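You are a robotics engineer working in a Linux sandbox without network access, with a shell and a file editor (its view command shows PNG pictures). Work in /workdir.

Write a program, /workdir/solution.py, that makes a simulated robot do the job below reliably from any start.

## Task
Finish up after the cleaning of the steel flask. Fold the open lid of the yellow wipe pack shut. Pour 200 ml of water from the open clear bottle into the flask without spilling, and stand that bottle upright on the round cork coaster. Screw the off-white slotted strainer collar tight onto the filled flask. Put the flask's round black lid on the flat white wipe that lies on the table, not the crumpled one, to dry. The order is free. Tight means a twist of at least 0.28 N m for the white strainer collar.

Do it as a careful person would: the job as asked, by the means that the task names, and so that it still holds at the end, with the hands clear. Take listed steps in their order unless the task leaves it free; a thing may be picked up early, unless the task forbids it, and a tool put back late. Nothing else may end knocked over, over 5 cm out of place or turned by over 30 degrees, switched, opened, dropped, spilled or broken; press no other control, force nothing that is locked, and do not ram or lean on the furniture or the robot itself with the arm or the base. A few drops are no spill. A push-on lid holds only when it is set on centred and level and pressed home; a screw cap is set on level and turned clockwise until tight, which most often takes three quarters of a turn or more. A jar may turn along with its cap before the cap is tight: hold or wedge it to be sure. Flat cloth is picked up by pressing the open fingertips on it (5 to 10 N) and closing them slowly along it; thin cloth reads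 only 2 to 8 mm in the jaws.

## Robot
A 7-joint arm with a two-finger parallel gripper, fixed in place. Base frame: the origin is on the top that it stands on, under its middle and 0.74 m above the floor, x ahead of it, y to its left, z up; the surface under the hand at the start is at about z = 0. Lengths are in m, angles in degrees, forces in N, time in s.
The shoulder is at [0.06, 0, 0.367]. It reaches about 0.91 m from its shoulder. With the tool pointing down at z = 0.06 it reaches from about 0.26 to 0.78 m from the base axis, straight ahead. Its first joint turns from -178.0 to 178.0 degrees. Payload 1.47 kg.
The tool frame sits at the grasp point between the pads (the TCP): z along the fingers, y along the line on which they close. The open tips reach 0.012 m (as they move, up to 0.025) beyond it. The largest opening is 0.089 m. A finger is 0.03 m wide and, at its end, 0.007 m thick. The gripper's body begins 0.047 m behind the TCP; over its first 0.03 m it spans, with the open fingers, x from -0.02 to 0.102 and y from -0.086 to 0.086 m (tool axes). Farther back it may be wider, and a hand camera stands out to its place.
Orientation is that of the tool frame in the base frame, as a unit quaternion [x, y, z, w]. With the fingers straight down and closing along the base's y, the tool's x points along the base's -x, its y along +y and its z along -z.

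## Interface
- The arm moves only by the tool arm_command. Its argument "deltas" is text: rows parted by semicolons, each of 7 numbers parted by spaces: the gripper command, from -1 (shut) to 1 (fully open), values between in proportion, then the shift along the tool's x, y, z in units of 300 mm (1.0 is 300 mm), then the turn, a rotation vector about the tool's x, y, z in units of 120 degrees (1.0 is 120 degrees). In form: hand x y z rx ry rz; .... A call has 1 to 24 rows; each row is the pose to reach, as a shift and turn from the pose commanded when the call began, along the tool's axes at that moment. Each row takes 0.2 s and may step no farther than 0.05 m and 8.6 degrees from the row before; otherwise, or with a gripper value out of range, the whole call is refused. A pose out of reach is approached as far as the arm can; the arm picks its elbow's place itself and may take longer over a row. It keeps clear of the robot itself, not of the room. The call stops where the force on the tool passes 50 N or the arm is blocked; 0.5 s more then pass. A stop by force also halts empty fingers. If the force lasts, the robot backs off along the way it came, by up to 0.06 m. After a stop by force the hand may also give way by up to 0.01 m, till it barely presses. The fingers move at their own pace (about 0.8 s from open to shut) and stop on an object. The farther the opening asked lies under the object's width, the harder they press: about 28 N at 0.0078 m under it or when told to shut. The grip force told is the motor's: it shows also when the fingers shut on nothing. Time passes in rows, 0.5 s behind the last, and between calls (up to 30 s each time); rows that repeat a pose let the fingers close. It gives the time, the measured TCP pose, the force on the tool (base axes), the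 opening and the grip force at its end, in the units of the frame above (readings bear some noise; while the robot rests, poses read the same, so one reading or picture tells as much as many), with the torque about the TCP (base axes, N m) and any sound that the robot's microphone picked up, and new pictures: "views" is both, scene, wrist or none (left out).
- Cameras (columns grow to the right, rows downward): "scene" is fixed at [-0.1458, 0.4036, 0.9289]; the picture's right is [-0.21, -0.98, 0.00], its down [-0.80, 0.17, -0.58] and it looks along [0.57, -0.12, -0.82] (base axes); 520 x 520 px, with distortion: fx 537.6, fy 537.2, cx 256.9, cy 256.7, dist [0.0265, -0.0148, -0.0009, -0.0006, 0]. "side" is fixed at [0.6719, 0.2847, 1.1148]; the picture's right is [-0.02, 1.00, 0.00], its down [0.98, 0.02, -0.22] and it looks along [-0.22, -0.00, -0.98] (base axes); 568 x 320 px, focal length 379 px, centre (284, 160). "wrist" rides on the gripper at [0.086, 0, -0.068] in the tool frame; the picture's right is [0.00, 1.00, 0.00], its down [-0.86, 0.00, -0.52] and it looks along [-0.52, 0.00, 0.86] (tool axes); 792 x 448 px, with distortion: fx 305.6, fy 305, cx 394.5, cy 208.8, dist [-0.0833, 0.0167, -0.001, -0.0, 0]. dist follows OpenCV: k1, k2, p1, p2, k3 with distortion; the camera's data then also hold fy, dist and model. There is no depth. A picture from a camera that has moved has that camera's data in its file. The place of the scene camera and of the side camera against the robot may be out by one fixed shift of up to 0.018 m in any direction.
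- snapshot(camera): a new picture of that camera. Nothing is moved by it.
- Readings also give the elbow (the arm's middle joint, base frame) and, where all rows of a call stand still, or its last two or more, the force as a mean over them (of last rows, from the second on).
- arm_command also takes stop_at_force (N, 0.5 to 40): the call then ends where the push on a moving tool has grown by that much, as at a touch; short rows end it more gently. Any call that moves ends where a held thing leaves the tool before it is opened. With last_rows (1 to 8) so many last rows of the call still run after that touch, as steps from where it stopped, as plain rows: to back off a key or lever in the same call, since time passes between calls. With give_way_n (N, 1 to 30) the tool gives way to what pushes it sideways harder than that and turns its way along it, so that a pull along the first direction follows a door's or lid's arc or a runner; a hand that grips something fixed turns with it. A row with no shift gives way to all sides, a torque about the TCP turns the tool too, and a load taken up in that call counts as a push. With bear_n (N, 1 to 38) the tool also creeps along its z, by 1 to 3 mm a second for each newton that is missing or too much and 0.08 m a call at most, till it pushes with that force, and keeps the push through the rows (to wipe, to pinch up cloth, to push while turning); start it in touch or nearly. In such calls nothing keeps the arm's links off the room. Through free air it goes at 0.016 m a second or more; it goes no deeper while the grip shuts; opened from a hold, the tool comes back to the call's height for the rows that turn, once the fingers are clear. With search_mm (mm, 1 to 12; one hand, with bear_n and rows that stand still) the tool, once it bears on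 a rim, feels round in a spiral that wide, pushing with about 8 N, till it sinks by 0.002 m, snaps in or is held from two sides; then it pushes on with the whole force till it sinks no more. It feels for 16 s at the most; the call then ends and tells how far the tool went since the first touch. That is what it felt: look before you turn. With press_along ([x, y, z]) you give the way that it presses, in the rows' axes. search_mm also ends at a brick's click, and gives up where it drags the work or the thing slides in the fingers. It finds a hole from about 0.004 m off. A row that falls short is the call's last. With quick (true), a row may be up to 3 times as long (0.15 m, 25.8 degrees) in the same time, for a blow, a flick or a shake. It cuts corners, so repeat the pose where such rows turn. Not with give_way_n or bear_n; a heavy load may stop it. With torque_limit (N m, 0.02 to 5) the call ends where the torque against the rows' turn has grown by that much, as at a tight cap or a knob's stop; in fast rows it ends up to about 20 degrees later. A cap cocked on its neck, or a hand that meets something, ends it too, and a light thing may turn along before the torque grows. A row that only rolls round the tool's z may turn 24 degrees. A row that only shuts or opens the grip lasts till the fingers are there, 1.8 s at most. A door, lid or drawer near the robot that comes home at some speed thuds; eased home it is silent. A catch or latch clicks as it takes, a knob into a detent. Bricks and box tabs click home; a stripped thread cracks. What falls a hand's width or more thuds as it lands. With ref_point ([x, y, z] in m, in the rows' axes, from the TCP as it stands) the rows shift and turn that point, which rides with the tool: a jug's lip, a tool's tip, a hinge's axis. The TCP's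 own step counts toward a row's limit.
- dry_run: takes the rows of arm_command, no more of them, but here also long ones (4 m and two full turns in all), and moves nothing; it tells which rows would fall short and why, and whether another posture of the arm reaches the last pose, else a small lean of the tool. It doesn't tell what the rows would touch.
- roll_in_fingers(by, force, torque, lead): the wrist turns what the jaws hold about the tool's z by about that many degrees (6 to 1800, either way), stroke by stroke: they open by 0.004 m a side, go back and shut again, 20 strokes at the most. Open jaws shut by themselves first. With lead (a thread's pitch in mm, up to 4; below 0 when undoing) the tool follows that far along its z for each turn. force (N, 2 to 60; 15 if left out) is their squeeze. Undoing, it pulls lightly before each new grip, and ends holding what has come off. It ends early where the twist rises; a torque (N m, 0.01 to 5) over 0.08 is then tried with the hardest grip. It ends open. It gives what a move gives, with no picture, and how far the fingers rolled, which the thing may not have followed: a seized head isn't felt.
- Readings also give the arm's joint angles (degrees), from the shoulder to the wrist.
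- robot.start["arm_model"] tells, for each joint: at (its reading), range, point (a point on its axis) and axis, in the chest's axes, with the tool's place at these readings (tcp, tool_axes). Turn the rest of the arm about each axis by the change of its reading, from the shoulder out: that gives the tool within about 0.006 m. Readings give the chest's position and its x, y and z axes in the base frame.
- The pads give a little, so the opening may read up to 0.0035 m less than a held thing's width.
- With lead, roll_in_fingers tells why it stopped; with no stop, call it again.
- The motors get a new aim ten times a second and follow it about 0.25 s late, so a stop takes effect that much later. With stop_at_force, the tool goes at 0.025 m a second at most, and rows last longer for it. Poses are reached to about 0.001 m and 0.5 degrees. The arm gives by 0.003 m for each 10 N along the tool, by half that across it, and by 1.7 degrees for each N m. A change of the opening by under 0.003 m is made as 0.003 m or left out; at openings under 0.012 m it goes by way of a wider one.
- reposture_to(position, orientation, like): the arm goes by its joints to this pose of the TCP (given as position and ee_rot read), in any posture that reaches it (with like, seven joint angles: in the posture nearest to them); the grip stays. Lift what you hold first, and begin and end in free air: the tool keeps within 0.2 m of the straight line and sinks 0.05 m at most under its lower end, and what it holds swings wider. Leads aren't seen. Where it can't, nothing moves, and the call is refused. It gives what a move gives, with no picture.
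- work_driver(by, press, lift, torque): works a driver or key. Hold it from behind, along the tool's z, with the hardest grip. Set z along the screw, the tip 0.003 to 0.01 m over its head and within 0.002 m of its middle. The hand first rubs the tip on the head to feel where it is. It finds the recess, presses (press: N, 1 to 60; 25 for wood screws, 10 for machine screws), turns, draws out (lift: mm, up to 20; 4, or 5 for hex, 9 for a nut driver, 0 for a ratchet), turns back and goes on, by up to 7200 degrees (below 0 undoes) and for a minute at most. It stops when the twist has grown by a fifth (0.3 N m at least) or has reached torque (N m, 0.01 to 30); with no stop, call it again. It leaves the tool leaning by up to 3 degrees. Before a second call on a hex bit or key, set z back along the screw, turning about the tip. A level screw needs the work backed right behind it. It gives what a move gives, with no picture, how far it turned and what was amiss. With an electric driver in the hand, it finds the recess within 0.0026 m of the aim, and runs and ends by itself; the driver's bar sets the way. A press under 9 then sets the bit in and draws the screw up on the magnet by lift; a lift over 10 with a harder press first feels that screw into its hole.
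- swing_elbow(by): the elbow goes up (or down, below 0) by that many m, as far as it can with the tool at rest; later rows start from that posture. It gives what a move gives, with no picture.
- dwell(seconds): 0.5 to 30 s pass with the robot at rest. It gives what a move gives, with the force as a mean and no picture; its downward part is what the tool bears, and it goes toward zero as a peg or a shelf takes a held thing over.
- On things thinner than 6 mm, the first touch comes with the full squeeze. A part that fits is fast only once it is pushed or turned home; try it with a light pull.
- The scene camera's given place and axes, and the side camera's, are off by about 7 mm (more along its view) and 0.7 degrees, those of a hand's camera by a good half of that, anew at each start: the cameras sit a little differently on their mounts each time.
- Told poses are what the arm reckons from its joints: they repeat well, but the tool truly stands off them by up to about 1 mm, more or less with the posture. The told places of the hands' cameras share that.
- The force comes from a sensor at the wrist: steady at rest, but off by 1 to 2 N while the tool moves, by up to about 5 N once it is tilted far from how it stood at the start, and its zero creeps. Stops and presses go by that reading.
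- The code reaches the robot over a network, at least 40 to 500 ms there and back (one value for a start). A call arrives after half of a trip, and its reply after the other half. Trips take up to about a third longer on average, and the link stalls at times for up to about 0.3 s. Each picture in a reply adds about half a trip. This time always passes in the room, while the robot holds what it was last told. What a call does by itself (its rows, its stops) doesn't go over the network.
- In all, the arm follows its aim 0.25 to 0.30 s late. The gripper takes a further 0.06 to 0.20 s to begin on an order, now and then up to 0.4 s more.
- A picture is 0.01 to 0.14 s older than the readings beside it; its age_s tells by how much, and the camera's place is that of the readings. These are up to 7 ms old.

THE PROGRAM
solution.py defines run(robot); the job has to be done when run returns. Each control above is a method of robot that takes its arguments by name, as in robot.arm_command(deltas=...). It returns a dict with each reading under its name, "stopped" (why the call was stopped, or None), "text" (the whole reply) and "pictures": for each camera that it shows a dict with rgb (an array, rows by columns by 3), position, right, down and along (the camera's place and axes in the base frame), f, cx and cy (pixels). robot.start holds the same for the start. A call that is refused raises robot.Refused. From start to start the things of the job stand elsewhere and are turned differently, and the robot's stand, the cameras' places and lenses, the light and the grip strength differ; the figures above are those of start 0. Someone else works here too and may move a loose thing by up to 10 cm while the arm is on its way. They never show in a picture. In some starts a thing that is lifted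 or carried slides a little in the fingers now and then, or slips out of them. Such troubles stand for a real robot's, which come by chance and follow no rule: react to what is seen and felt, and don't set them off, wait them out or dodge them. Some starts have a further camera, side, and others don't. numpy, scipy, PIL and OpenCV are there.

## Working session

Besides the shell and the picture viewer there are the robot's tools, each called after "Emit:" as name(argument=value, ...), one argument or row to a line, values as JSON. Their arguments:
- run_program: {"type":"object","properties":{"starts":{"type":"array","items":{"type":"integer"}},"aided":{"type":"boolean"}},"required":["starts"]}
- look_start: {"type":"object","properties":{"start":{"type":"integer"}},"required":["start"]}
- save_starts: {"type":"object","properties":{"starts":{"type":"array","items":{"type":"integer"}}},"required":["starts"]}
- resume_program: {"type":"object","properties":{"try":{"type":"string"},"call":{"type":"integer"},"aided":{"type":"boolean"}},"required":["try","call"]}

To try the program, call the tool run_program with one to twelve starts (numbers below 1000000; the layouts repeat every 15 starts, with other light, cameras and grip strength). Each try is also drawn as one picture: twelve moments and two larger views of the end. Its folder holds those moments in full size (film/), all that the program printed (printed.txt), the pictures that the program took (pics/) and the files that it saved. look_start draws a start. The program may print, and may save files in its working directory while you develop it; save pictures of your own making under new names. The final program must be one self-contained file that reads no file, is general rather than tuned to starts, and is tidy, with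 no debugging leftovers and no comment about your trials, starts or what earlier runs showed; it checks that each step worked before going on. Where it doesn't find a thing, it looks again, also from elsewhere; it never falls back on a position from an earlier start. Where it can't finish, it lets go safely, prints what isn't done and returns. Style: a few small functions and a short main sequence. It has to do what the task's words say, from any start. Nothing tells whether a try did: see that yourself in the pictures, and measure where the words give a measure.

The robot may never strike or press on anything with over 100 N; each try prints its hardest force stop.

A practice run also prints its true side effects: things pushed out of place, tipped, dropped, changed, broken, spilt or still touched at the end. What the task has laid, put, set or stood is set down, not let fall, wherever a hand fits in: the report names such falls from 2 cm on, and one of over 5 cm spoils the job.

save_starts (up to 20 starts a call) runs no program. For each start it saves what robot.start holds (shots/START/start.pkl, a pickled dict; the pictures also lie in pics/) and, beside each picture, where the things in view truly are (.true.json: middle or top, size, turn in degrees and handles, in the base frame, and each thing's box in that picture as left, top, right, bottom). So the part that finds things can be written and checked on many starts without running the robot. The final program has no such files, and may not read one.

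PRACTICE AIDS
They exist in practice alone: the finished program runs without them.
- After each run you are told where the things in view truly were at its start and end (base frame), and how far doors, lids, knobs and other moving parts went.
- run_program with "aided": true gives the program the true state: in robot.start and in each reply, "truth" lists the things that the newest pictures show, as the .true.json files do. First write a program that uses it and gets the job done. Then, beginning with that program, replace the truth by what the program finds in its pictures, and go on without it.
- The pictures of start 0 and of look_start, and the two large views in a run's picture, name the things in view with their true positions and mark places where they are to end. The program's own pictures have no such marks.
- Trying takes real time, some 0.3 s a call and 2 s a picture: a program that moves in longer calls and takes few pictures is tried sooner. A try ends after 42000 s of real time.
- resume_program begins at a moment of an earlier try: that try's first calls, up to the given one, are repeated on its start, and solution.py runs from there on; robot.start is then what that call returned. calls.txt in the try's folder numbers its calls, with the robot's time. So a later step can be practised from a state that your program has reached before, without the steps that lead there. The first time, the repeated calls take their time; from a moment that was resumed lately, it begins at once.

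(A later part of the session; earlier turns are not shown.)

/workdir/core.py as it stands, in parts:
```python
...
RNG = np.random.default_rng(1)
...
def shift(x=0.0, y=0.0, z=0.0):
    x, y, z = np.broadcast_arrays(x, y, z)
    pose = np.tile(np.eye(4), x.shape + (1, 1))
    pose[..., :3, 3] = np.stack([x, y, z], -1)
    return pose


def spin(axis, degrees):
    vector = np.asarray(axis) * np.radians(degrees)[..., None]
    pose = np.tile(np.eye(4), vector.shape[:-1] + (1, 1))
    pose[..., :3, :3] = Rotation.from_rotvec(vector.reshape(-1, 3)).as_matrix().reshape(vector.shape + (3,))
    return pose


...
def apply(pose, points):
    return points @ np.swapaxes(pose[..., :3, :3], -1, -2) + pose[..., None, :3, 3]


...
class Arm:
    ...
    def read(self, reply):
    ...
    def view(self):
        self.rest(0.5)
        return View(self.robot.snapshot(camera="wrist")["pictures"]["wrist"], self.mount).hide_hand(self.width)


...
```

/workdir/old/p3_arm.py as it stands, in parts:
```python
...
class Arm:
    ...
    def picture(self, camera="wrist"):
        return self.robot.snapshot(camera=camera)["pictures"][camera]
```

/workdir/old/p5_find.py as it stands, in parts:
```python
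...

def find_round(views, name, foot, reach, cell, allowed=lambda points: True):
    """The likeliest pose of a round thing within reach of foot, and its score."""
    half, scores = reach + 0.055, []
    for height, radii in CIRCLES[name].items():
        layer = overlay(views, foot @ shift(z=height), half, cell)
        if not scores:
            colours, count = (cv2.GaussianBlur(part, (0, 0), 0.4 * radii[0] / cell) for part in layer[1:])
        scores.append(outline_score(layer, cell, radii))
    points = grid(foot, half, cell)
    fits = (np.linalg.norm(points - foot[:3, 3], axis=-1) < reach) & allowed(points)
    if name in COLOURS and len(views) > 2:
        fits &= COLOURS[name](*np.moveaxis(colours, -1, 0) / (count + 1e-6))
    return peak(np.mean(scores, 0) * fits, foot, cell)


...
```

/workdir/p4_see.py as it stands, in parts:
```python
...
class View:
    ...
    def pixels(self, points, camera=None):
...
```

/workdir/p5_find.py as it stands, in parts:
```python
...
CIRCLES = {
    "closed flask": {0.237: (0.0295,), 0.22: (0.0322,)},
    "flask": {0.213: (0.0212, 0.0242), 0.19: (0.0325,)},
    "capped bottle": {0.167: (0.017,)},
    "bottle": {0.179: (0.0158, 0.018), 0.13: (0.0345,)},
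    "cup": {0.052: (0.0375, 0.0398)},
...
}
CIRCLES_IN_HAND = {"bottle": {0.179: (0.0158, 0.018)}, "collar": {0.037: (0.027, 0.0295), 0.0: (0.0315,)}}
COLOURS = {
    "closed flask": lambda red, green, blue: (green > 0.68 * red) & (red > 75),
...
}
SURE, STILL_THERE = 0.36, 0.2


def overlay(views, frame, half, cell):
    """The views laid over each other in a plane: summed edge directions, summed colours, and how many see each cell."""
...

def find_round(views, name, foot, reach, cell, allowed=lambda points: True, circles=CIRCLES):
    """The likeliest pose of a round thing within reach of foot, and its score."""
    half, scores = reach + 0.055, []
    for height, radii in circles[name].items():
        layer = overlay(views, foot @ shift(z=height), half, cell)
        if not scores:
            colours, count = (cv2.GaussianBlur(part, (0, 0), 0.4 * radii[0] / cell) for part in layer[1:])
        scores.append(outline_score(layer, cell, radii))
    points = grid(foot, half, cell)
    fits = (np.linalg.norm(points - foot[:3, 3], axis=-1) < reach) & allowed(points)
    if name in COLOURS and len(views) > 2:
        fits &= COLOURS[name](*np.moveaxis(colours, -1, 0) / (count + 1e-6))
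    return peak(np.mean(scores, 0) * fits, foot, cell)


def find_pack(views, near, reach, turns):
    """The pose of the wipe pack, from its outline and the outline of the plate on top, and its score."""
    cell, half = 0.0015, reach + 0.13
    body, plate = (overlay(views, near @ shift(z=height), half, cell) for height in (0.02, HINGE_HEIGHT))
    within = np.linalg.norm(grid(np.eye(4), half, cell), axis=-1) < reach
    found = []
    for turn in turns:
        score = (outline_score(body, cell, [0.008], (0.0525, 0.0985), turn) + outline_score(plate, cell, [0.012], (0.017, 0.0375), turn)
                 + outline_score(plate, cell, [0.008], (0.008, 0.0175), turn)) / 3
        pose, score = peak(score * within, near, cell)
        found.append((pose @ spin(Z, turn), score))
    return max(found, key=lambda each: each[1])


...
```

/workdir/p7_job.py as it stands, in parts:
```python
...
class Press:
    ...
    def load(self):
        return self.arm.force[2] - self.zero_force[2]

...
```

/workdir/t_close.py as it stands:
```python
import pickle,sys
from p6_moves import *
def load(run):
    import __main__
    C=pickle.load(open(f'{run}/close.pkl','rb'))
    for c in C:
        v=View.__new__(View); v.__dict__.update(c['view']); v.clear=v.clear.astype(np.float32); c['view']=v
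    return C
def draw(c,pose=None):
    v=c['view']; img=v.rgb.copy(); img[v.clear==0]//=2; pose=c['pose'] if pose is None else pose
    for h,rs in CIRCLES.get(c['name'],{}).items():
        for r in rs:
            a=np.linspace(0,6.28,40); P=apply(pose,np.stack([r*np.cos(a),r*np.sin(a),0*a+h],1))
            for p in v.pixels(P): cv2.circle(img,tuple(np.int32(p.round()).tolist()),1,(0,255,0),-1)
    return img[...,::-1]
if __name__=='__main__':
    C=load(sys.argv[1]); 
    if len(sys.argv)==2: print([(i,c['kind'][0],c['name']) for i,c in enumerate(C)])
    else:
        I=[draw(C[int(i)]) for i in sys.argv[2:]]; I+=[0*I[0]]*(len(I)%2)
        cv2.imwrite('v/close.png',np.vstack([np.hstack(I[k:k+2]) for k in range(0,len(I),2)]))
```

View /workdir/v/m.png

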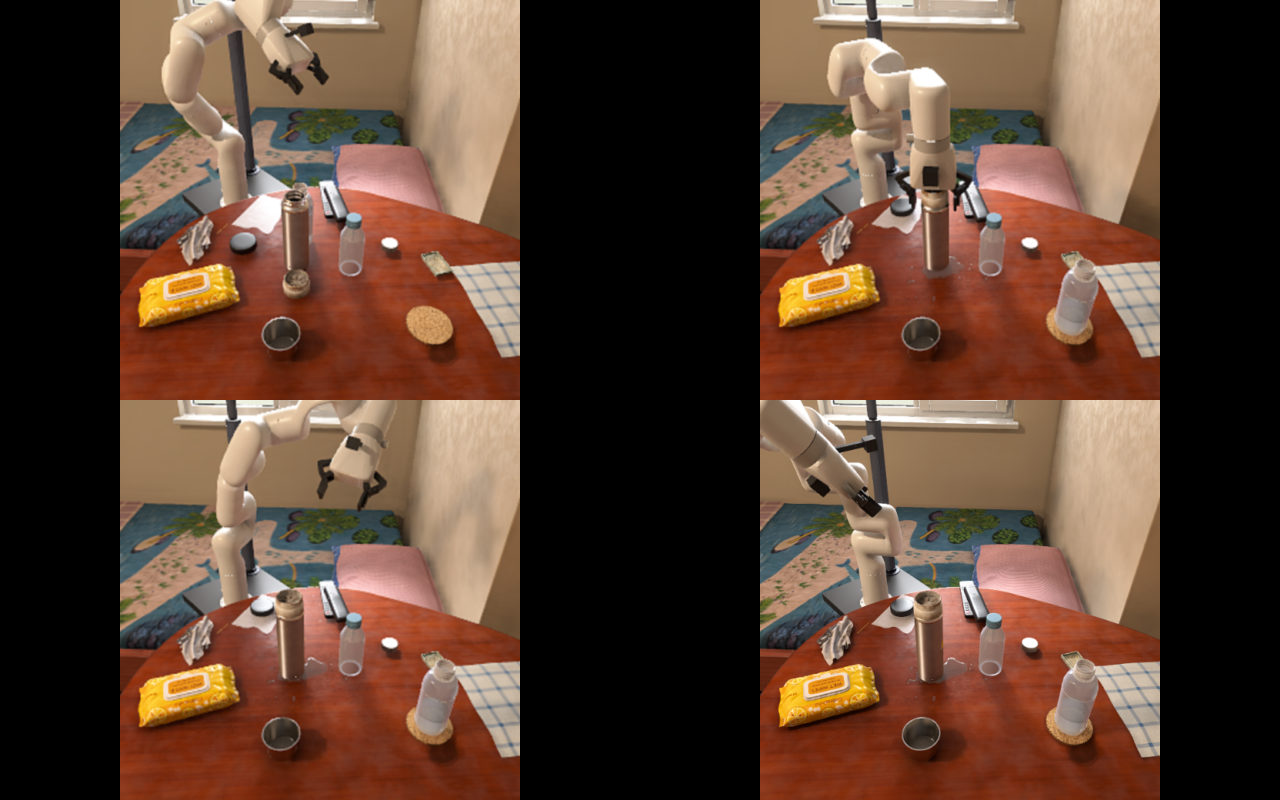

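```bash
cd /workdir
cat > t_prof.py <<'E'
import glob
from t_close import *
from p7_job import *
V=[]
for run in sorted(glob.glob('runs/026_start*')):
    C=[c for c in load(run) if c['name']=='bottle']
    for k,c in enumerate(C):
        if c['kind']=='slide' or k==0: V.append((run[-2:],c['kind'],c['view'],c['pose']))
KZ=np.array([0,.004,.012,.03,.05,.07,.09,.11,.12,.128,.135,.141,.147,.152])
R0=np.array([.028,.031,.0325,.0325,.0325,.0325,.0325,.0325,.0325,.0325,.0315,.0295,.0265,.023])
from scipy.interpolate import PchipInterpolator as PI
def outline(view,pose,R,rn):
    eye=(np.linalg.inv(pose)@view.pose)[:3,3]; rho,phi=np.hypot(*eye[:2]),np.arctan2(eye[1],eye[0])
    z=np.concatenate([np.linspace(0.001,.12,25),np.linspace(.121,.146,25)]); f=PI(KZ,R); r=f(z); c=(r+f(z,1)*(eye[2]-z))/rho
    ok=np.abs(c)<1; z,r,a=z[ok],r[ok],np.arccos(c[ok])
    Zs=np.concatenate([z,z,np.full(30,.1788),np.zeros(10)]); A=np.concatenate([a,-a,np.linspace(1.45,2*np.pi-1.45,30),np.linspace(-.5,.5,10)])+phi
    return Zs,A
def pts(Zs,A,R,rn):
    r=np.where(Zs>.17,rn,PI(KZ,R)(np.minimum(Zs,.152))); return np.stack([r*np.cos(A),r*np.sin(A),Zs],1)
def moved(pose,x): return pose@shift(x[0]/1e3,x[1]/1e3,x[2]/1e3+.105)@spin(Y,x[3])@spin(X,x[4])@shift(z=-.105)
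R,rn=R0.copy(),.018; P=np.zeros((len(V),5))
for i,(s,k,v,p) in enumerate(V):
    if k=='slide' and s=='51' and V[i-1][1]=='slide': P[i,0]=9
    if k=='slide' and s in('53','54'): P[i,0]=5
    if k=='slide' and s=='46' and V[i-1][1]=='slide': P[i,0]=4
G=[cv2.GaussianBlur(np.sqrt(v.rgb[...,2].astype(np.float32)),(0,0),1.0) for _,_,v,_ in V]
for span in (12,10,8,6,4,3,3):
    obs=[]
    for (s,k,v,p),x,g in zip(V,P,G):
        pose=moved(p,x); Zs,A=outline(v,pose,R,rn); px=v.pixels(apply(pose,pts(Zs,A,R,rn))); t=v.pixels(apply(pose,pts(Zs,A+.01,R,rn)))-px
        n=t[:,::-1]*(1,-1); n/=np.linalg.norm(n,axis=1,keepdims=True); ce=v.pixels(apply(pose,np.stack([0*Zs,0*Zs,Zs],1))); n*=np.sign(((px-ce)*n).sum(1))[:,None]
        m=np.zeros(g.shape,np.uint8)
        for z,r in list(zip(np.linspace(0,.152,60),PI(KZ,R)(np.linspace(0,.152,60))))+[(z,rn) for z in np.linspace(.157,.179,10)]:
            a=np.linspace(0,6.28,60); cv2.fillPoly(m,[np.int32(v.pixels(apply(pose,np.stack([r*np.cos(a),r*np.sin(a),0*a+z],1))).round())],1)
        q=np.int32((px+2.5*n).round()); ok=(q[:,0]>0)&(q[:,0]<790)&(q[:,1]>0)&(q[:,1]<400); ok[ok]=m[q[ok,1],q[ok,0]]==0
        d=np.linspace(-span,span,8*span+1)[:,None,None]; c=cv2.remap(g,np.float32(px+(d-1)*n),None,cv2.INTER_CUBIC)-cv2.remap(g,np.float32(px+(d+1)*n),None,cv2.INTER_CUBIC)
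        ok&=c.max(0)>.8; e=px+d[c.argmax(0),0]*n
        obs.append((Zs[ok],A[ok],n[ok],e[ok]))
    def res(y):
        Rr,rr,Pp=R0+y[:len(KZ)]/1e3,.018+y[len(KZ)]/1e3,y[len(KZ)+1:].reshape(-1,5); out=[y[:len(KZ)]/3,np.diff(Rr[2:9],2)*2e3]
        for (s,k,v,p),x,(Zs,A,n,e) in zip(V,Pp,obs):
            out+= [((v.pixels(apply(moved(p,x),pts(Zs,A,Rr,rr)))-e)*n).sum(1), x/([10,2,1.5,3,1] if k=='slide' else [3,3,.3,.1,.1])]
        return np.concatenate(out)
    y=least_squares(res,np.concatenate([(R-R0)*1e3,[(rn-.018)*1e3],P.ravel()]),loss='soft_l1',max_nfev=8).x
    R,rn,P=R0+y[:len(KZ)]/1e3,.018+y[len(KZ)]/1e3,y[len(KZ)+1:].reshape(-1,5); print(span,np.median(np.abs(res(y))).round(2),(R*1e3).round(1),round(rn*1e3,2),flush=True)
np.set_printoptions(suppress=True,precision=1)
for (s,k,v,p),x,o in zip(V,P,obs): print(s,k,x,len(o[0]))
E
time python3 t_prof.py
```

```text
12 0.48 [29.5 31.5 34.1 33.9 33.7 33.8 34.  34.5 34.6 34.1 31.8 29.9 27.4 22.9] 17.64
10 0.4 [32.  31.8 34.8 34.3 34.2 34.5 34.7 35.5 35.3 34.4 32.2 30.3 27.8 22.9] 18.16
8 0.37 [32.3 33.3 34.9 34.2 34.1 34.4 34.7 35.4 35.3 34.2 32.2 30.4 27.7 22.6] 18.22
6 0.35 [32.5 33.7 34.9 34.3 34.2 34.5 34.8 35.5 35.4 34.2 32.2 30.5 27.7 22. ] 18.29
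4 0.34 [32.5 33.5 34.8 34.3 34.2 34.5 34.8 35.5 35.4 34.2 32.2 30.5 27.6 22.2] 18.28
3 0.32 [32.4 33.5 34.8 34.3 34.2 34.5 34.8 35.5 35.4 34.2 32.2 30.5 27.6 22.1] 18.29
3 0.3 [32.5 33.5 34.8 34.3 34.2 34.5 34.8 35.5 35.4 34.2 32.2 30.5 27.6 22.2] 18.28
46 confirm [ 1.9 -0.5  0.  -0.  -0. ] 134
46 slide [ 2.8  0.8 -2.2  3.1 -0.1] 118
46 slide [ 6.2  0.8 -1.5  2.3  0. ] 117
47 confirm [-0.2 -1.4 -0.3 -0.  -0. ] 140
47 slide [ 4.6  0.6 -1.5  1.3  0.2] 121
48 confirm [ 0.3  1.  -0.9 -0.   0.1] 113
48 slide [ 7.2  0.1 -3.2  0.9  0.1] 124
49 confirm [0.1 1.2 0.1 0.1 0.1] 137
49 slide [-1.   0.1 -2.   3.6  0.2] 84
50 confirm [ 0.9 -0.2 -0.3  0.1  0.1] 134
50 slide [ 2.8  0.2 -2.8  1.8  0.1] 74
51 confirm [ 0.5 -0.3  0.5  0.  -0. ] 124
51 slide [ 1.9  0.3 -3.   3.   0.2] 92
51 slide [17.   0.4 -1.7  0.9  0.1] 102
52 confirm [ 0.1 -0.8  0.5 -0.  -0.1] 139
52 slide [ 1.4 -0.9 -1.1  0.6 -0.2] 83
53 confirm [ 0.1  0.5 -1.1  0.   0.1] 131
53 slide [ 7.5  0.1 -2.8  0.8 -0.1] 106
53 slide [ 9.7  0.2 -3.1  0.4  0.5] 117
53 slide [12.3 -0.1 -3.2  0.2  0.2] 124
54 confirm [ 0.9 -0.3  2.2 -0.1 -0.1] 132
54 slide [ 8.4 -0.8 -1.3  0.9 -0. ] 108
55 confirm [ 0.3 -0.5 -0.3 -0.   0.1] 136
55 slide [ 1.3 -0.7 -1.8  2.1  0.3] 68
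59 confirm [-0.8  1.3 -0.2 -0.   0.1] 114
59 slide [ 3.3 -0.3 -2.8  1.3 -0.8] 124
60 confirm [ 0.1  0.2  0.5  0.1 -0. ] 112
60 slide [ 0.6  0.4 -2.   2.4  0. ] 83
real	0m48.224s
user	0m55.306s
sys	0m0.361s
```

```bash
cd /workdir && cat > t_sc.py <<'E'
import sys,glob
from t_close import *
I=[]
for run in sorted(glob.glob('runs/026_start*')):
    c=[c for c in load(run) if c['kind']=='slide' and c['name']=='collar'][0]; v=c['view']; img=v.rgb.copy()
    for h,r in ((.037,.0295),(0.0,.0315)):
        a=np.linspace(0,6.28,30); P=apply(c['pose'],np.stack([r*np.cos(a),r*np.sin(a),0*a+h],1))
        for p in v.pixels(P): img[int(p[1]+.5),int(p[0]+.5)]=(0,255,0)
    img=cv2.resize(img[90:420,240:550],None,fx=1.3,fy=1.3,interpolation=cv2.INTER_CUBIC); cv2.putText(img,run[-2:],(10,30),0,1,(255,255,0),2); I.append(img[...,::-1])
cv2.imwrite('v/close.png',np.vstack([np.hstack(I[k:k+4]) for k in range(0,12,4)]))
E
python3 t_sc.py
```

```text
(no output)
```

View /workdir/v/close.png

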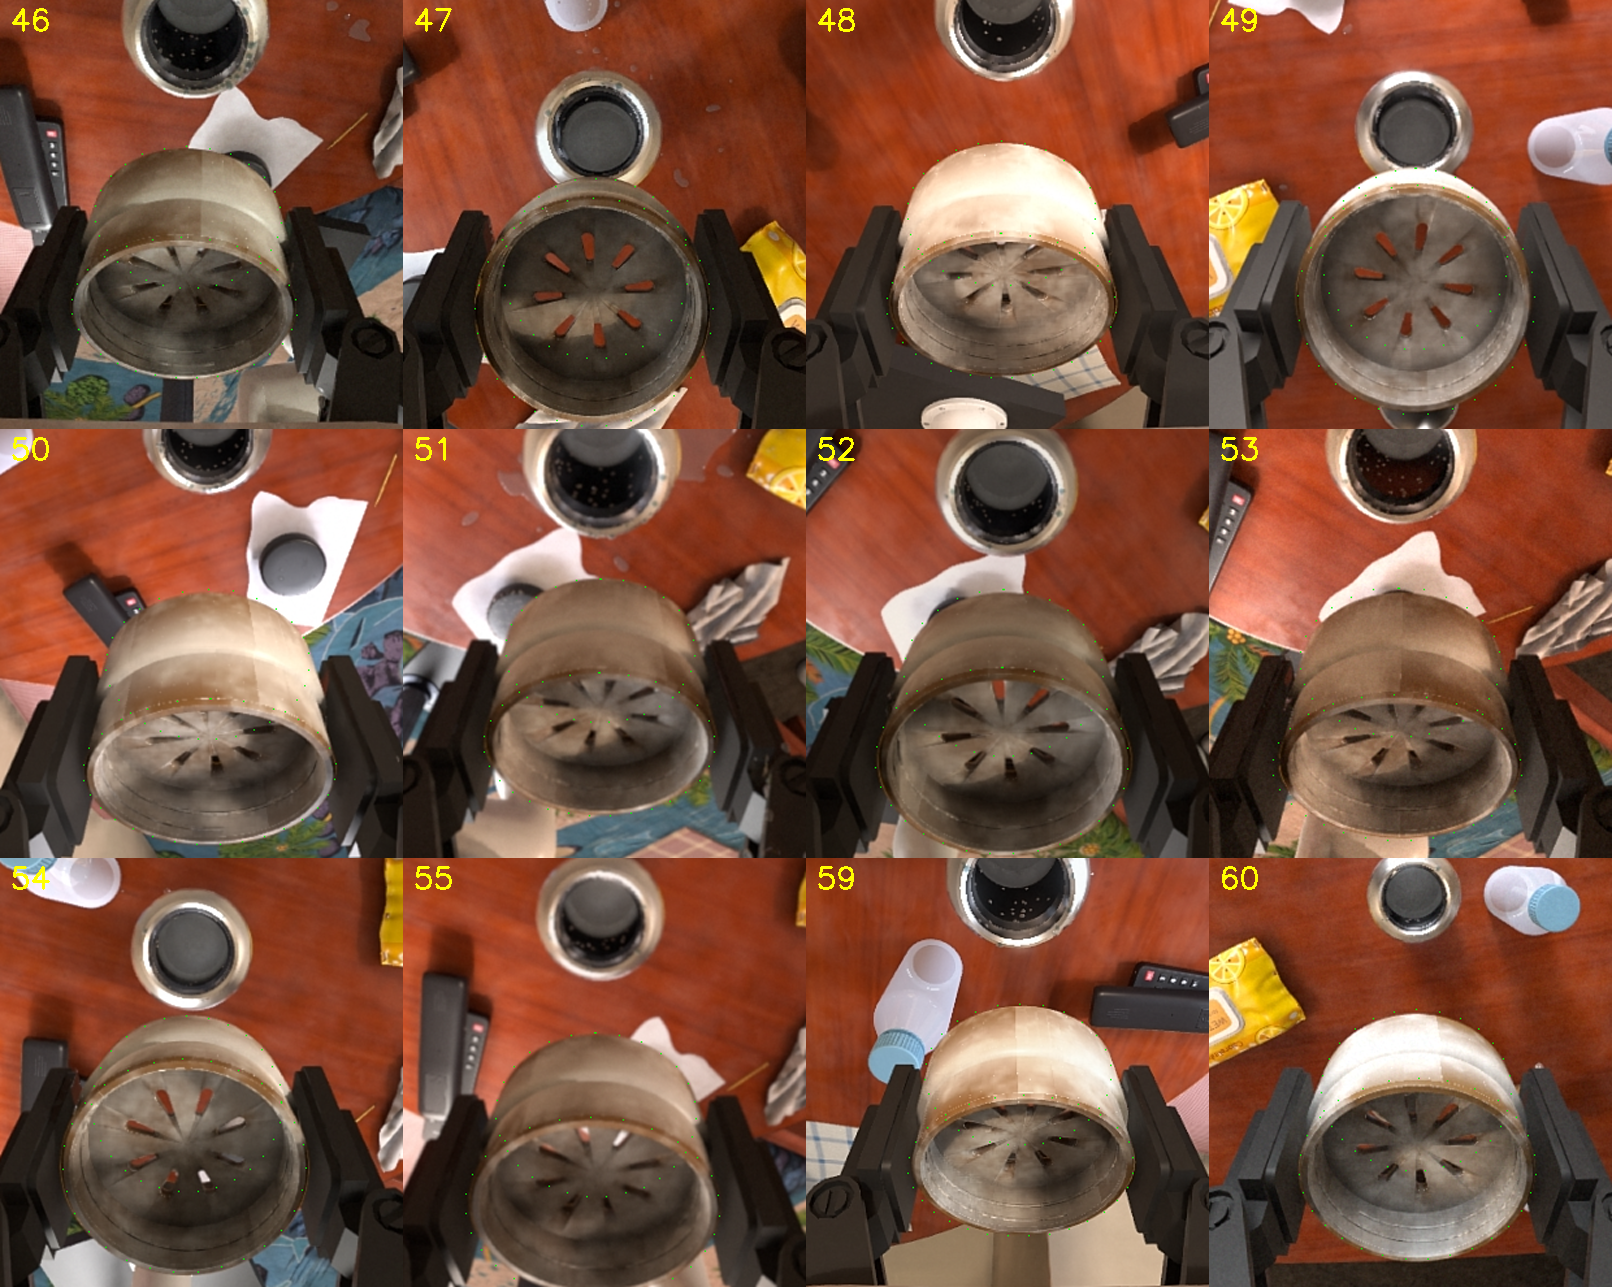

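```bash
cd /workdir && python3 - <<'E'
s=open('p5_find.py').read()
s=s.replace('''CIRCLES_IN_HAND = {"bottle": {0.179: (0.0158, 0.018)}, "collar": {0.037: (0.027, 0.0295), 0.0: (0.0315,)}}
''','''# The rings that shape a held thing's outline, as (height, radius), the rim first.
PROFILES = {
    "bottle": ((0.179, 0.018), (0.141, 0.0298), (0.135, 0.0316), (0.128, 0.0336), (0.121, 0.0347), (0.11, 0.0347),
               (0.012, 0.034), (0.004, 0.033), (0.0, 0.0315)),
    "collar": ((0.037, 0.0297), (0.022, 0.032), (0.002, 0.032)),
}
''')
s=s.replace(", allowed=lambda points: True, circles=CIRCLES):",", allowed=lambda points: True):").replace("in circles[name].items()","in CIRCLES[name].items()")
s=s.replace('''def find_pack(''','''def outline_of(view, name, pose):
    """Points on a round thing's silhouette and rim, in its own frame, and the normals of those lines in the picture."""
    rings = apply(spin(Z, np.arange(0, 360, 5.0)), np.array([(radius, 0, height) for height, radius in PROFILES[name]]))
    pixels = view.pixels(apply(pose, rings))
    normals = (np.roll(pixels, 1, 0) - np.roll(pixels, -1, 0))[..., ::-1] * (1, -1)
    shown = np.zeros(rings.shape[:2], bool)
    shown[:, 0] = shown.flat[cv2.convexHull(np.float32(pixels.reshape(-1, 2)), returnPoints=False)] = True
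    return rings[shown], normals[shown] / np.linalg.norm(normals[shown], axis=1, keepdims=True)


def find_held(view, name, pose):
    """The pose of a thing that may have slid and swung between the pads, and its score; ever finer random search."""
    def posed(slides):
        grasp_point = shift(z=0.6 * PROFILES[name][0][0])
        return pose @ grasp_point @ shift(*slides[:, :3].T) @ spin(Y, slides[:, 3]) @ np.linalg.inv(grasp_point)

    slides, spread = np.zeros((1, 4)), np.array([0.008, 0.001, 0.007, 4.0])
    for blur in (3.0, 2.5, 2.0, 1.5, 1.2, 1.0, 1.0, 1.0):
        points, normals = outline_of(view, name, posed(slides[:1])[0])
        slides = np.vstack([slides, np.resize(slides, (4000, 4)) + spread * RNG.normal(size=(4000, 4))])
        pixels, smooth = view.pixels(apply(posed(slides), points)), cv2.GaussianBlur(np.sqrt(view.rgb, dtype=np.float32), (0, 0), blur)
        inner, outer = (cv2.remap(smooth, np.float32(pixels + side * normals), None, cv2.INTER_LINEAR,
                                  borderMode=cv2.BORDER_REPLICATE) for side in (blur, -blur))
        contrast = np.linalg.norm(inner - outer, axis=-1)
        scores = (contrast / (contrast + 2.0)).mean(1)
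        slides, spread = slides[np.argsort(-scores)[:int(12 * blur)]], spread * 0.6
    return posed(slides[:1])[0], scores.max()


def find_pack(''')
open('p5_find.py','w').write(s)
E
cat > t_held.py <<'E'
import sys,glob,time
from t_close import *
np.set_printoptions(suppress=True,precision=1,linewidth=200)
def sl(a,b,name):
    h=shift(z=.105 if name=='bottle' else 0); d=np.linalg.inv(a@h)@b@h; return np.append(d[:3,3]*1e3,np.degrees(np.arcsin(d[0,2])))
for name in sys.argv[2:]:
  for run in sorted(glob.glob(f'runs/{sys.argv[1]}_start*')):
    for c in load(run):
        if c['kind']=='slide' and c['name']==name:
            t=time.time(); p,s=find_held(c['view'],name,c['pose']); t=time.time()-t; o=[]
            for k in range(4):
                x=RNG.uniform(-1,1,4)*[.01,.001,.012,7]; g=shift(z=.1 if name=='bottle' else .02)
                q,s2=find_held(c['view'],name,p@g@shift(*x[:3])@spin(Y,x[3])@np.linalg.inv(g)); o.append(np.abs(sl(p,q,name)).max())
            print(run[-2:],name,sl(c['pose'],p,name),'%.2f'%s,np.array(o),'%.1fs'%t,flush=True)
E
python3 t_held.py 026 bottle collar
```

```text
46 bottle [ 2.4  0.7 -0.8  1.2] 0.61 [0. 0. 0. 0.] 0.4s
46 bottle [ 5.3  0.7 -0.4  1.3] 0.62 [0.  0.1 0.  0. ] 0.3s
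47 bottle [ 3.6  0.4 -0.9  1.3] 0.64 [0.  0.1 0.  0. ] 0.4s
48 bottle [ 5.8  0.1 -2.5  0.7] 0.65 [0. 0. 0. 0.] 0.4s
49 bottle [-1.4  0.  -0.6  1.1] 0.64 [0. 0. 0. 0.] 0.4s
50 bottle [ 1.6  0.1 -2.2  2.2] 0.64 [0.1 0.  0.  0. ] 0.4s
51 bottle [ 1.8  0.1 -1.7  0.9] 0.61 [0. 0. 0. 0.] 0.4s
51 bottle [15.9  0.3 -1.   0.8] 0.59 [0.  0.1 0.  0. ] 0.4s
52 bottle [ 0.4 -0.6 -0.5 -0.3] 0.56 [0. 0. 0. 0.] 0.4s
53 bottle [ 6.5  0.1 -2.2  0.6] 0.64 [0.  0.  0.  0.1] 0.4s
53 bottle [ 8.7 -0.2 -2.6  0.3] 0.62 [0.  0.  0.1 0. ] 0.4s
53 bottle [11.2 -0.3 -2.7  0.1] 0.64 [0.  0.1 0.  0. ] 0.4s
54 bottle [ 7.4 -0.9 -0.4 -0.2] 0.57 [0. 0. 0. 0.] 0.4s
55 bottle [ 0.3 -1.  -1.2  2.5] 0.51 [1. 0. 0. 0.] 0.3s
59 bottle [ 2.4  0.4 -1.7 -0.6] 0.55 [0.  0.1 0.1 0. ] 0.4s
60 bottle [-0.   0.5 -0.9  1.1] 0.65 [1.1 1.1 0.  0. ] 0.4s
46 collar [-0.9  0.4 -1.7 -1.5] 0.54 [0.  0.  0.  0.1] 0.3s
47 collar [ 0.2  0.7 -6.8 -5.8] 0.51 [0.  0.  0.1 0. ] 0.3s
48 collar [-0.7 -0.5 -1.3  0.3] 0.55 [0.  0.  0.1 0. ] 0.4s
49 collar [-3.6  0.5 -3.2 11.1] 0.59 [0.1 6.4 6.1 6.3] 0.3s
50 collar [-0.6 -0.7 -1.  -1.5] 0.45 [5.9 5.9 0.6 5.9] 0.4s
51 collar [ 0.8  0.3 -1.4 -2.1] 0.42 [0.4 0.5 1.7 1.7] 0.4s
52 collar [-1.4  0.2 -1.9 -0.2] 0.44 [0.1 0.  0.  0. ] 0.3s
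53 collar [-8.3 -0.6 -6.6 13.2] 0.44 [0.1 0.  0.1 0. ] 0.3s
54 collar [ 0.4 -0.1  1.1  0.7] 0.51 [0.1 0.  0.1 0.1] 0.3s
55 collar [-0.9 -0.4 -2.8 -2.4] 0.49 [0.1 0.1 0.  0. ] 0.3s
59 collar [-0.6 -0.8 -1.6 -2.3] 0.55 [0.1 0.1 0.  0.1] 0.4s
60 collar [-1.2  0.4 -1.1 -2.1] 0.58 [0.  0.  0.1 0.1] 0.3s
```

```bash
cd /workdir && cat > t_cp.py <<'E'
import sys,glob
from t_close import *
import p5_find as F
np.set_printoptions(suppress=True,precision=2,linewidth=200)
C=[c for run in sorted(glob.glob('runs/026_start*')) for c in load(run) if c['kind']=='slide' and c['name']=='collar']
# mean unwrapped edge strength about the top ring and bottom ring, over radius and height
for c in C: c['g']=cv2.GaussianBlur(np.sqrt(c['view'].rgb,dtype=np.float32),(0,0),1.0)
def ring(c,h,r,a,dx=0):
    P=np.stack([r*np.cos(a),r*np.sin(a),0*a+h],-1); px=c['view'].pixels(apply(c['pose'],P)); t=c['view'].pixels(apply(c['pose']@spin(Z,1.),P))-px
    n=t[:,::-1]*(1,-1); n/=np.linalg.norm(n,axis=1,keepdims=True)
    i,o=(cv2.remap(c['g'],np.float32(px+s*n)[None],None,cv2.INTER_LINEAR) for s in (1,-1)); k=np.linalg.norm(i-o,axis=-1); return (k/(k+2)).mean()
for nm,a in (('far',np.linspace(-.8,.8,30)),('side',np.r_[np.linspace(1.1,2,15),-np.linspace(1.1,2,15)]),('near',np.pi+np.linspace(-.8,.8,30))):
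    print(nm); rs=np.arange(.025,.0335,.0005); print('     ',rs*1e3)
    for h in (.037,.035,0.002,0): print(h,np.array([np.mean([ring(c,h,r,a) for c in C]) for r in rs]))
I=[]
for k in (1,3,7):
    c=C[k]; v=c['view']; p,s=find_held(v,'collar',c['pose']); img=cv2.resize(v.rgb,None,fx=2.5,fy=2.5,interpolation=cv2.INTER_CUBIC)
    for pose,col in ((c['pose'],(0,255,0)),(p,(255,0,255))):
        for q in v.pixels(apply(pose,outline_of(v,'collar',pose)[0])): cv2.circle(img,tuple(np.int32(q*2.5+1.25).tolist()),1,col,-1)
    I.append(img[500:1080,730:1250,::-1])
cv2.imwrite('v/close.png',np.hstack(I))
E
python3 t_cp.py
```

```text
far
      [25.  25.5 26.  26.5 27.  27.5 28.  28.5 29.  29.5 30.  30.5 31.  31.5 32.  32.5 33. ]
0.037 [0.18 0.19 0.26 0.38 0.42 0.37 0.31 0.33 0.35 0.28 0.33 0.3  0.23 0.2  0.2  0.21 0.22]
0.035 [0.31 0.31 0.33 0.37 0.36 0.31 0.27 0.29 0.27 0.27 0.26 0.21 0.19 0.19 0.2  0.2  0.2 ]
0.002 [0.17 0.18 0.19 0.21 0.21 0.2  0.2  0.19 0.18 0.18 0.2  0.25 0.37 0.49 0.51 0.43 0.3 ]
0 [0.18 0.19 0.2  0.21 0.21 0.21 0.2  0.18 0.2  0.24 0.32 0.42 0.46 0.44 0.36 0.28 0.22]
side
      [25.  25.5 26.  26.5 27.  27.5 28.  28.5 29.  29.5 30.  30.5 31.  31.5 32.  32.5 33. ]
0.037 [0.25 0.26 0.29 0.32 0.37 0.44 0.45 0.43 0.41 0.36 0.29 0.24 0.19 0.17 0.15 0.14 0.13]
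0.035 [0.24 0.26 0.26 0.27 0.29 0.34 0.39 0.44 0.44 0.41 0.36 0.31 0.26 0.21 0.18 0.16 0.15]
0.002 [0.12 0.12 0.13 0.13 0.14 0.15 0.16 0.17 0.19 0.19 0.21 0.24 0.26 0.29 0.32 0.32 0.31]
0 [0.12 0.12 0.12 0.13 0.14 0.15 0.16 0.17 0.18 0.19 0.2  0.23 0.27 0.29 0.3  0.3  0.28]
near
      [25.  25.5 26.  26.5 27.  27.5 28.  28.5 29.  29.5 30.  30.5 31.  31.5 32.  32.5 33. ]
0.037 [0.2  0.25 0.31 0.37 0.41 0.4  0.46 0.47 0.41 0.38 0.37 0.33 0.28 0.22 0.19 0.17 0.17]
0.035 [0.14 0.13 0.13 0.13 0.14 0.19 0.26 0.3  0.3  0.35 0.41 0.42 0.43 0.43 0.42 0.38 0.35]
0.002 [0.23 0.23 0.23 0.22 0.23 0.22 0.22 0.21 0.21 0.22 0.22 0.22 0.22 0.21 0.21 0.22 0.22]
0 [0.25 0.25 0.25 0.24 0.23 0.22 0.22 0.23 0.22 0.22 0.21 0.21 0.21 0.21 0.22 0.21 0.21]
```

View /workdir/v/close.png

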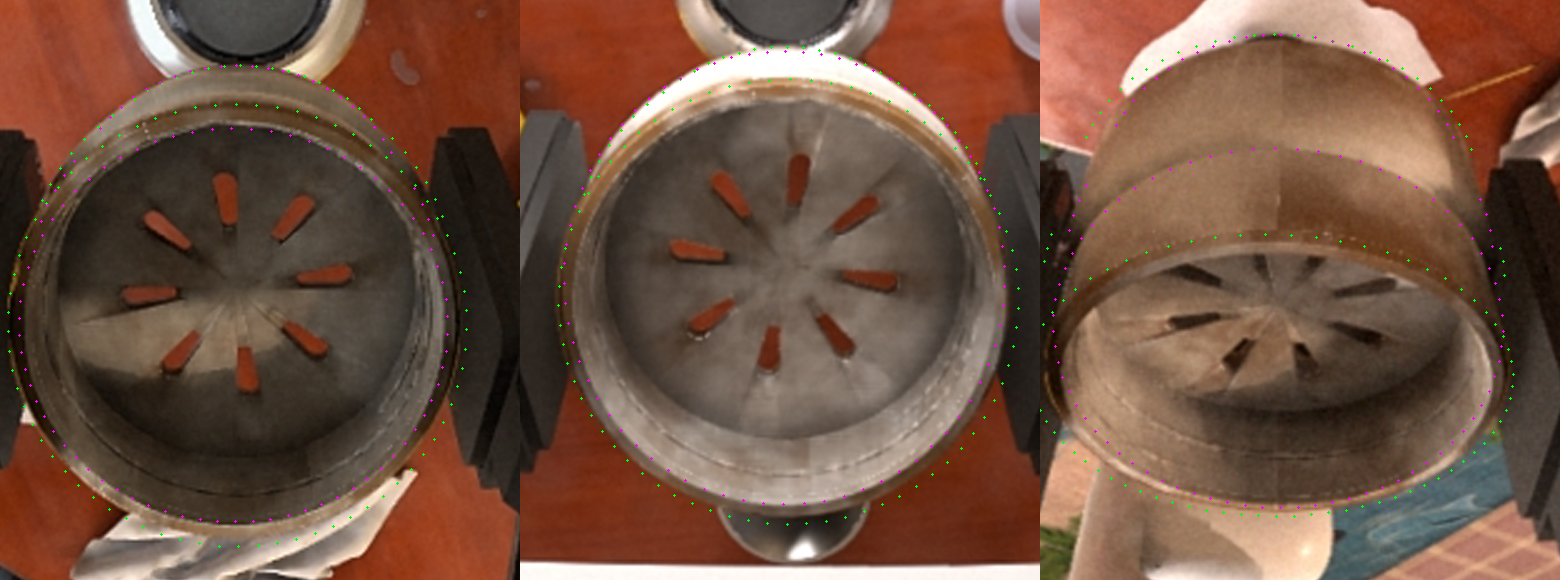

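```bash
cd /workdir && python3 - <<'E'
s=open('p5_find.py').read()
s=s.replace('''# The rings that shape a held thing's outline, as (height, radius), the rim first.
PROFILES = {
    "bottle": ((0.179, 0.018), (0.141, 0.0298),''','''# The rings that shape a held thing's outline, as (height, radius); the first two are the edges of its rim.
PROFILES = {
    "bottle": ((0.179, 0.016), (0.179, 0.018), (0.141, 0.0298),''')
s=s.replace('''((0.037, 0.0297), (0.022, 0.032), (0.002, 0.032)),''','''((0.037, 0.027), (0.037, 0.0287), (0.02, 0.0315), (0.002, 0.0318)),''')
s=s.replace("shown[:, 0] = shown.flat","shown[:, :2] = shown.flat")
s=s.replace("scores = (contrast / (contrast + 2.0)).mean(1)","scores = (contrast / (contrast + 2.0)).mean(1) - 0.02 * np.linalg.norm(slides / LIKELY_SLIDE, axis=1)")
s=s.replace("np.zeros((1, 4)), np.array([0.008, 0.001, 0.007, 4.0])","np.zeros((1, 4)), LIKELY_SLIDE")
s=s.replace("SURE, STILL_THERE = 0.36, 0.2\n","SURE, STILL_THERE = 0.36, 0.2\n# How far a held thing may well have moved: outward, across the pads, upward, and in degrees about the line between them.\nLIKELY_SLIDE = np.array([0.008, 0.0015, 0.007, 4.0])\n")
open('p5_find.py','w').write(s)
E
python3 t_held.py 026 bottle collar; python3 t_held.py 025 bottle collar
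```

```text
46 bottle [ 2.3  0.7 -0.9  1.2] 0.42 [0.  0.1 0.1 0.1] 0.7s
46 bottle [ 5.4  0.6 -0.5  1.3] 0.42 [0.1 0.  0.  0. ] 0.6s
47 bottle [ 2.9  0.2 -0.6  0.4] 0.51 [0. 0. 0. 0.] 0.6s
48 bottle [ 4.8  0.1 -2.1 -0.1] 0.48 [0.1 0.  1.  0.1] 0.6s
49 bottle [-1.4  0.  -0.7  1.2] 0.47 [0.  0.  0.  0.1] 0.6s
50 bottle [ 2.4  0.2 -1.8  0.1] 0.50 [0. 0. 0. 0.] 0.6s
51 bottle [ 1.8  0.2 -1.7  0.9] 0.41 [0.1 0.1 0.  0. ] 0.6s
51 bottle [15.9  0.2 -0.5  0.6] 0.38 [0.1 0.  0.  0. ] 0.6s
52 bottle [ 0.5 -0.6 -0.5 -0.3] 0.44 [0.1 0.1 0.  0. ] 0.6s
53 bottle [ 5.9  0.1 -2.  -0.2] 0.42 [0.  0.  0.  0.8] 0.6s
53 bottle [ 7.9 -0.3 -2.2 -0.6] 0.42 [0.  0.1 0.1 0. ] 0.6s
53 bottle [10.3 -0.2 -2.3 -0.7] 0.42 [0.  0.  0.1 0. ] 0.6s
54 bottle [ 7.5 -1.  -0.4 -0.2] 0.44 [0.  0.  0.  0.1] 0.6s
55 bottle [ 1.  -1.1 -0.9  0.6] 0.38 [0.1 0.1 0.1 0.1] 0.6s
59 bottle [ 2.4  0.5 -1.8 -0.4] 0.47 [0.1 0.2 0.3 0.3] 0.6s
60 bottle [ 0.1  0.5 -0.6  0.1] 0.52 [0.1 0.  0.  0.1] 0.6s
46 collar [-0.1  0.3  0.4  0.5] 0.52 [0.  0.1 0.1 0.1] 0.6s
47 collar [ 0.7  0.4  0.5 -0.6] 0.49 [1.9 0.1 0.  0.1] 0.6s
48 collar [ 0.1 -0.3 -0.  -0.3] 0.53 [0.1 0.  0.1 0.1] 0.6s
49 collar [ 0.6  0.5  0.5 -0.8] 0.52 [0.1 3.2 0.2 0.2] 0.6s
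50 collar [ 0.2 -0.1  0.6 -0.2] 0.51 [0.  0.1 0.1 0. ] 0.6s
51 collar [ 1.2 -0.3  0.4 -0.2] 0.42 [0.2 0.2 0.1 0. ] 0.6s
52 collar [ 0.  -0.5  0.9  0.3] 0.43 [2.1 0.  0.3 0.1] 0.6s
53 collar [-1.8 -0.6 -1.3  0.3] 0.48 [0.2 0.2 0.1 0.1] 0.6s
54 collar [ 0.9 -0.2  2.6  0.6] 0.45 [0.1 0.1 2.3 2.3] 0.6s
55 collar [-0.2 -0.5 -0.7 -0.4] 0.46 [0.  0.1 0.  0. ] 0.6s
59 collar [ 0.  -0.7 -0.2 -0.4] 0.52 [0.1 0.1 0.3 0.1] 0.6s
60 collar [-0.7  0.2  1.   0. ] 0.56 [0.  0.1 0.1 0.1] 0.6s
45 bottle [-0.   0.8  0.2  0. ] 0.49 [0. 0. 0. 0.] 0.7s
45 bottle [ 0.5  0.8 -1.5  0.5] 0.48 [0.1 0.1 0.1 0.1] 0.6s
45 collar [ 0.1 -0.3  2.1 -0.5] 0.52 [0.2 0.1 0.3 0. ] 0.6s
```

```bash
cd /workdir
cat t_plan.py devtools.py liq.py; ls runs/026_start48/map* runs/026_start53/map*; grep -E "^.{5} #[0-9]+ (top|seen|plan)" runs/026_start48/log.txt | cut -c1-420 | head -9; python3 -c "
import cv2,numpy as np,glob
a=sorted(glob.glob('runs/026_start48/map*'))[3]; b=sorted(glob.glob('runs/026_start53/map*'))[1]
cv2.imwrite('v/m.png',cv2.resize(np.hstack([cv2.imread(a)[40:340,40:340],cv2.imread(b)[40:340,40:340]]),None,fx=2,fy=2,interpolation=0))"
```

```text
from devtools import *
from p6_moves import *
import sys,time,types,os
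M=pickle.load(open('v/maps.pkl','rb'))
def world(s):
    W=layout(s); W.flap=115; p0,table,cl=M[W.top]; cells=W.cells(); src=apply(p0@np.linalg.inv(W.at['pack']),cells)
    W.table=W.lookup(table,src); W.to_clutter=ndimage.distance_transform_edt(~W.lookup(cl,src))*CELL; W.clutter_height=.035
    W.to_rim=ndimage.distance_transform_edt(W.table)*CELL
    W.to_edge=ndimage.distance_transform_edt(hull(W.table|(np.hypot(cells[...,0],cells[...,1])<.3)))*CELL+float(os.environ.get('EDGE',0))
    return W
def tryit(tag,f,options):
    t=time.time(); out=[]; best=None
    for o in options:
        try:
            P=f(o); b=P.best(); out.append(f'{o if np.isscalar(o) else ""}:{len(P)}c{b["cost"]:.1f}')
            if best is None or b['cost']<best['cost']: best=b
            if b['cost']<3: break
        except Trouble as e:
            import traceback; fr=[x for x in traceback.extract_tb(e.__traceback__) if 'p6_' in x.filename][-1]
            out.append(f'{o if np.isscalar(o) else ""}:F{fr.lineno}')
    print(tag,*out,f'{time.time()-t:.0f}s',end=' | ',flush=True); return best
def check(W,a):
    tryit('fold',lambda o:folding(a,W),[0]); W.flap=0
    tryit('pour',lambda p:pouring(a,W,p),BY_BODY.pitches)
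    tryit('coaster',lambda p:carrying(a,W,BY_NECK,W['coaster'][:3,3]+.006*Z,p,'coaster'),BY_NECK.pitches); W.at['bottle']=W['coaster']
    tryit('lid',lambda p:carrying(a,W,LID,W['wipe'][:3,3],p,None),LID.pitches); W.at['lid']=W['wipe']
    if not reached_from_above(a.model,W['flask'][None,:3,3],.01)[0]:
        b=tryit('MOVE',lambda o:carrying(a,W,FLASK,o[0],o[1],None),product(nearer_spots(a.model,W),FLASK.pitches))
        if b: old=W['flask']; W.at['flask']=shift(*(b['down']@b['hold'])[:3,3]); print((W['flask']-old)[:2,3].round(2),end=' ')
    tryit('collar',lambda p:carrying(a,W,COLLAR,W['flask'][:3,3]+.202*Z,p,'flask'),COLLAR.pitches)
    W.at['closed flask']=W.at.pop('flask'); W.at.pop('collar'); W.seen.add('closed flask')
    tryit('screw',lambda o:screwing(a,W),[0])
    print()
if __name__=='__main__':
  for s in map(int,sys.argv[1:]):
    W=world(s); a=types.SimpleNamespace(model=Model(pickle.load(open(f'shots/{s}/start.pkl','rb')))); print(s,end=': '); check(W,a)
from p3_arm import *
import json, pickle
NAMES={'steel flask':'flask','water bottle':'bottle','frosted bottle':'capped bottle','white strainer collar':'collar','black flask lid':'lid','steel cup':'cup','coaster':'coaster','folded wipe':'wipe'}
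def layout(s):
    """true world of a layout from the saved truth (fixed things follow the pack)"""
    from truth import truth
    T=truth(s%15); w=World(T["steel flask"]["foot_top_z"][0])
    L=T['wipe pack lid']; ax=np.array(L['axis']); u=np.array([-ax[1],ax[0]]); u/=np.linalg.norm(u)
    yaw=np.degrees(np.arctan2(u[1],u[0])); c=np.array(L['pivot'][:2])+0.028*u
    w.at['pack']=shift(c[0],c[1],w.top)@spin(Z,yaw)
    p0=shift(0.582+0.028*.9207,0.485-0.028*.3903,0)@spin(Z,-22.97)
    w.rel=w.at['pack']@np.linalg.inv(p0)
    for n,p in (('collar',(0.467,0.269)),('cup',(0.363,0.394)),('capped bottle',(0.428,0.123))):
        w.at[n]=shift(*(w.rel@(*p,0,1))[:3])
    for k,n in NAMES.items():
        if k in T: w.at[n]=shift(*T[k]['centre'][:2],w.top)
    w.seen=set(w.at); return w
def brief(r,tag=''):
    print(tag,'t',r['t'],'p',r['position'],'F',r.get('mean force',r['contact_force']),'T',r['wrist_torque'],'w',r['width'],'ff',r['finger_force'],{k:v for k,v in r.items() if k not in ('t','position','mean force','contact_force','wrist_torque','width','finger_force','joint angles','elbow','text','truth','pictures','ee_rot','chest position','chest axes','stops so far',"joints allow a turn about the tool's z of") and v is not None},flush=True)
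def tr(r,*names):
    for t in r.get('truth',[]):
        if any(n in t['name'] for n in names): print('   ',{k:v for k,v in t.items() if k not in('box','size')})
def get(r,name):
    for t in r.get('truth',[]):
        if t['name']==name: return t
    return {}
def yaw(pose): return np.degrees(np.arctan2(pose[1,1],pose[0,1]))
def resume(robot,s):
    import os
    here=os.getcwd(); os.chdir('/workdir'); W=layout(s); os.chdir(here)
    if 'arm_model' not in robot.start: robot.start['arm_model']=pickle.load(open(f'/workdir/shots/{s%15}/start.pkl','rb'))['arm_model']
    return Arm(robot),W
import numpy as np
PZ=[0.002,0.13,0.145,0.157,0.179]; PR=[0.0325,0.0325,0.028,0.016,0.016]
def vol_below(tilt,head=0,PZ=PZ,PR=PR):
    z=np.linspace(PZ[0],PZ[-1],400); r=np.interp(z,PZ,PR); t=np.radians(tilt)
    # water where x >= lip - (H-z)/tan(t) - head/sin t
    d=np.clip((PR[-1]-(PZ[-1]-z)/np.tan(t)-head/np.sin(t))/r,-1,1)
    return (r*r*(np.arccos(d)-d*np.sqrt(1-d*d))).sum()*(z[1]-z[0])*1e6
if __name__=='__main__':
    for t in range(50,102,4): print(t,round(vol_below(t)),round(vol_below(t,.002)))
runs/026_start48/map0059.png
runs/026_start48/map0084.png
runs/026_start48/map0109.png
runs/026_start48/map0166.png
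runs/026_start48/map0381.png
runs/026_start48/map0431.png
runs/026_start48/map0464.png
runs/026_start48/map0497.png
runs/026_start48/map0530.png
runs/026_start48/map0561.png
runs/026_start48/map0592.png
runs/026_start48/map0644.png
runs/026_start48/map0738.png
runs/026_start53/map0061.png
runs/026_start53/map0088.png
runs/026_start53/map0111.png
runs/026_start53/map0157.png
runs/026_start53/map0182.png
runs/026_start53/map0209.png
runs/026_start53/map0231.png
runs/026_start53/map0256.png
runs/026_start53/map0282.png
runs/026_start53/map0303.png
runs/026_start53/map0328.png
runs/026_start53/map0354.png
runs/026_start53/map0376.png
runs/026_start53/map0401.png
runs/026_start53/map0422.png
runs/026_start53/map0441.png
runs/026_start53/map0847.png
runs/026_start53/map0896.png
runs/026_start53/map0943.png
runs/026_start53/map0991.png
runs/026_start53/map1042.png
runs/026_start53/map1140.png
runs/026_start53/map1186.png
   35 #30 top 0.0012 middle [0.515 0.361 0.053] mount (array([ 0.   ,  0.001, -0.006]), array([-0.31 ,  0.616,  0.212]))
   75 #59 seen {'bottle': [0.6196, 0.1301], 'capped bottle': [0.428, 0.1229], 'coaster': [0.2175, 0.4677], 'collar': [0.4671, 0.2681], 'cup': [0.3622, 0.3932], 'flask': [0.6022, 0.2433], 'lid': [0.6921, 0.3184], 'pack': [0.607, 0.472]} flap 115 views [37, 41, 46, 50, 55, 59] real 100
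  119 #84 seen {'bottle': [0.6196, 0.1301], 'capped bottle': [0.428, 0.1229], 'coaster': [0.2175, 0.4677], 'collar': [0.4671, 0.2681], 'cup': [0.3622, 0.3932], 'flask': [0.6022, 0.2433], 'lid': [0.6921, 0.3184], 'pack': [0.607, 0.472]} flap 115 views [66, 71, 75, 80, 84] real 145
  153 #109 seen {'bottle': [0.6196, 0.1301], 'capped bottle': [0.428, 0.1229], 'coaster': [0.2175, 0.4677], 'collar': [0.4671, 0.2681], 'cup': [0.3622, 0.3932], 'flask': [0.6022, 0.2433], 'lid': [0.6921, 0.3184], 'pack': [0.607, 0.472], 'wipe': [0.7637, 0.151]} flap 115 views [91, 95, 100, 104, 109] real 183
  160 #111 plan n 449 cost 0.7 pitch 87 q [ 46.  21.  -4.  86.   3.  69. -23.] real 191
  239 #166 seen {'bottle': [0.6193, 0.1306], 'capped bottle': [0.4274, 0.1226], 'coaster': [0.2174, 0.4673], 'collar': [0.4666, 0.2676], 'cup': [0.3626, 0.3934], 'flask': [0.6017, 0.2433], 'lid': [0.6917, 0.3178], 'pack': [0.6076, 0.471], 'wipe': [0.7598, 0.1631]} flap 0 views [142, 146, 151, 157, 162, 166] real 299
  260 #168 plan n 398 cost 3.2 pitch 16 q [ -15.   19.   -4.  129.  100.   87. -148.] real 340
  549 #381 seen {'bottle': [0.6219, 0.1335], 'capped bottle': [0.4275, 0.1226], 'coaster': [0.2173, 0.4674], 'collar': [0.4669, 0.2675], 'cup': [0.3625, 0.3934], 'flask': [0.602, 0.243], 'lid': [0.6921, 0.3179], 'pack': [0.6083, 0.4708], 'wipe': [0.7534, 0.1749]} flap 0 views [356, 360, 367, 372, 377, 381] real 3279
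  566 #384 plan n 425 cost 0.6 pitch 90 q [16.  6. -1. 99. -5. 75. 80.] real 3309
```

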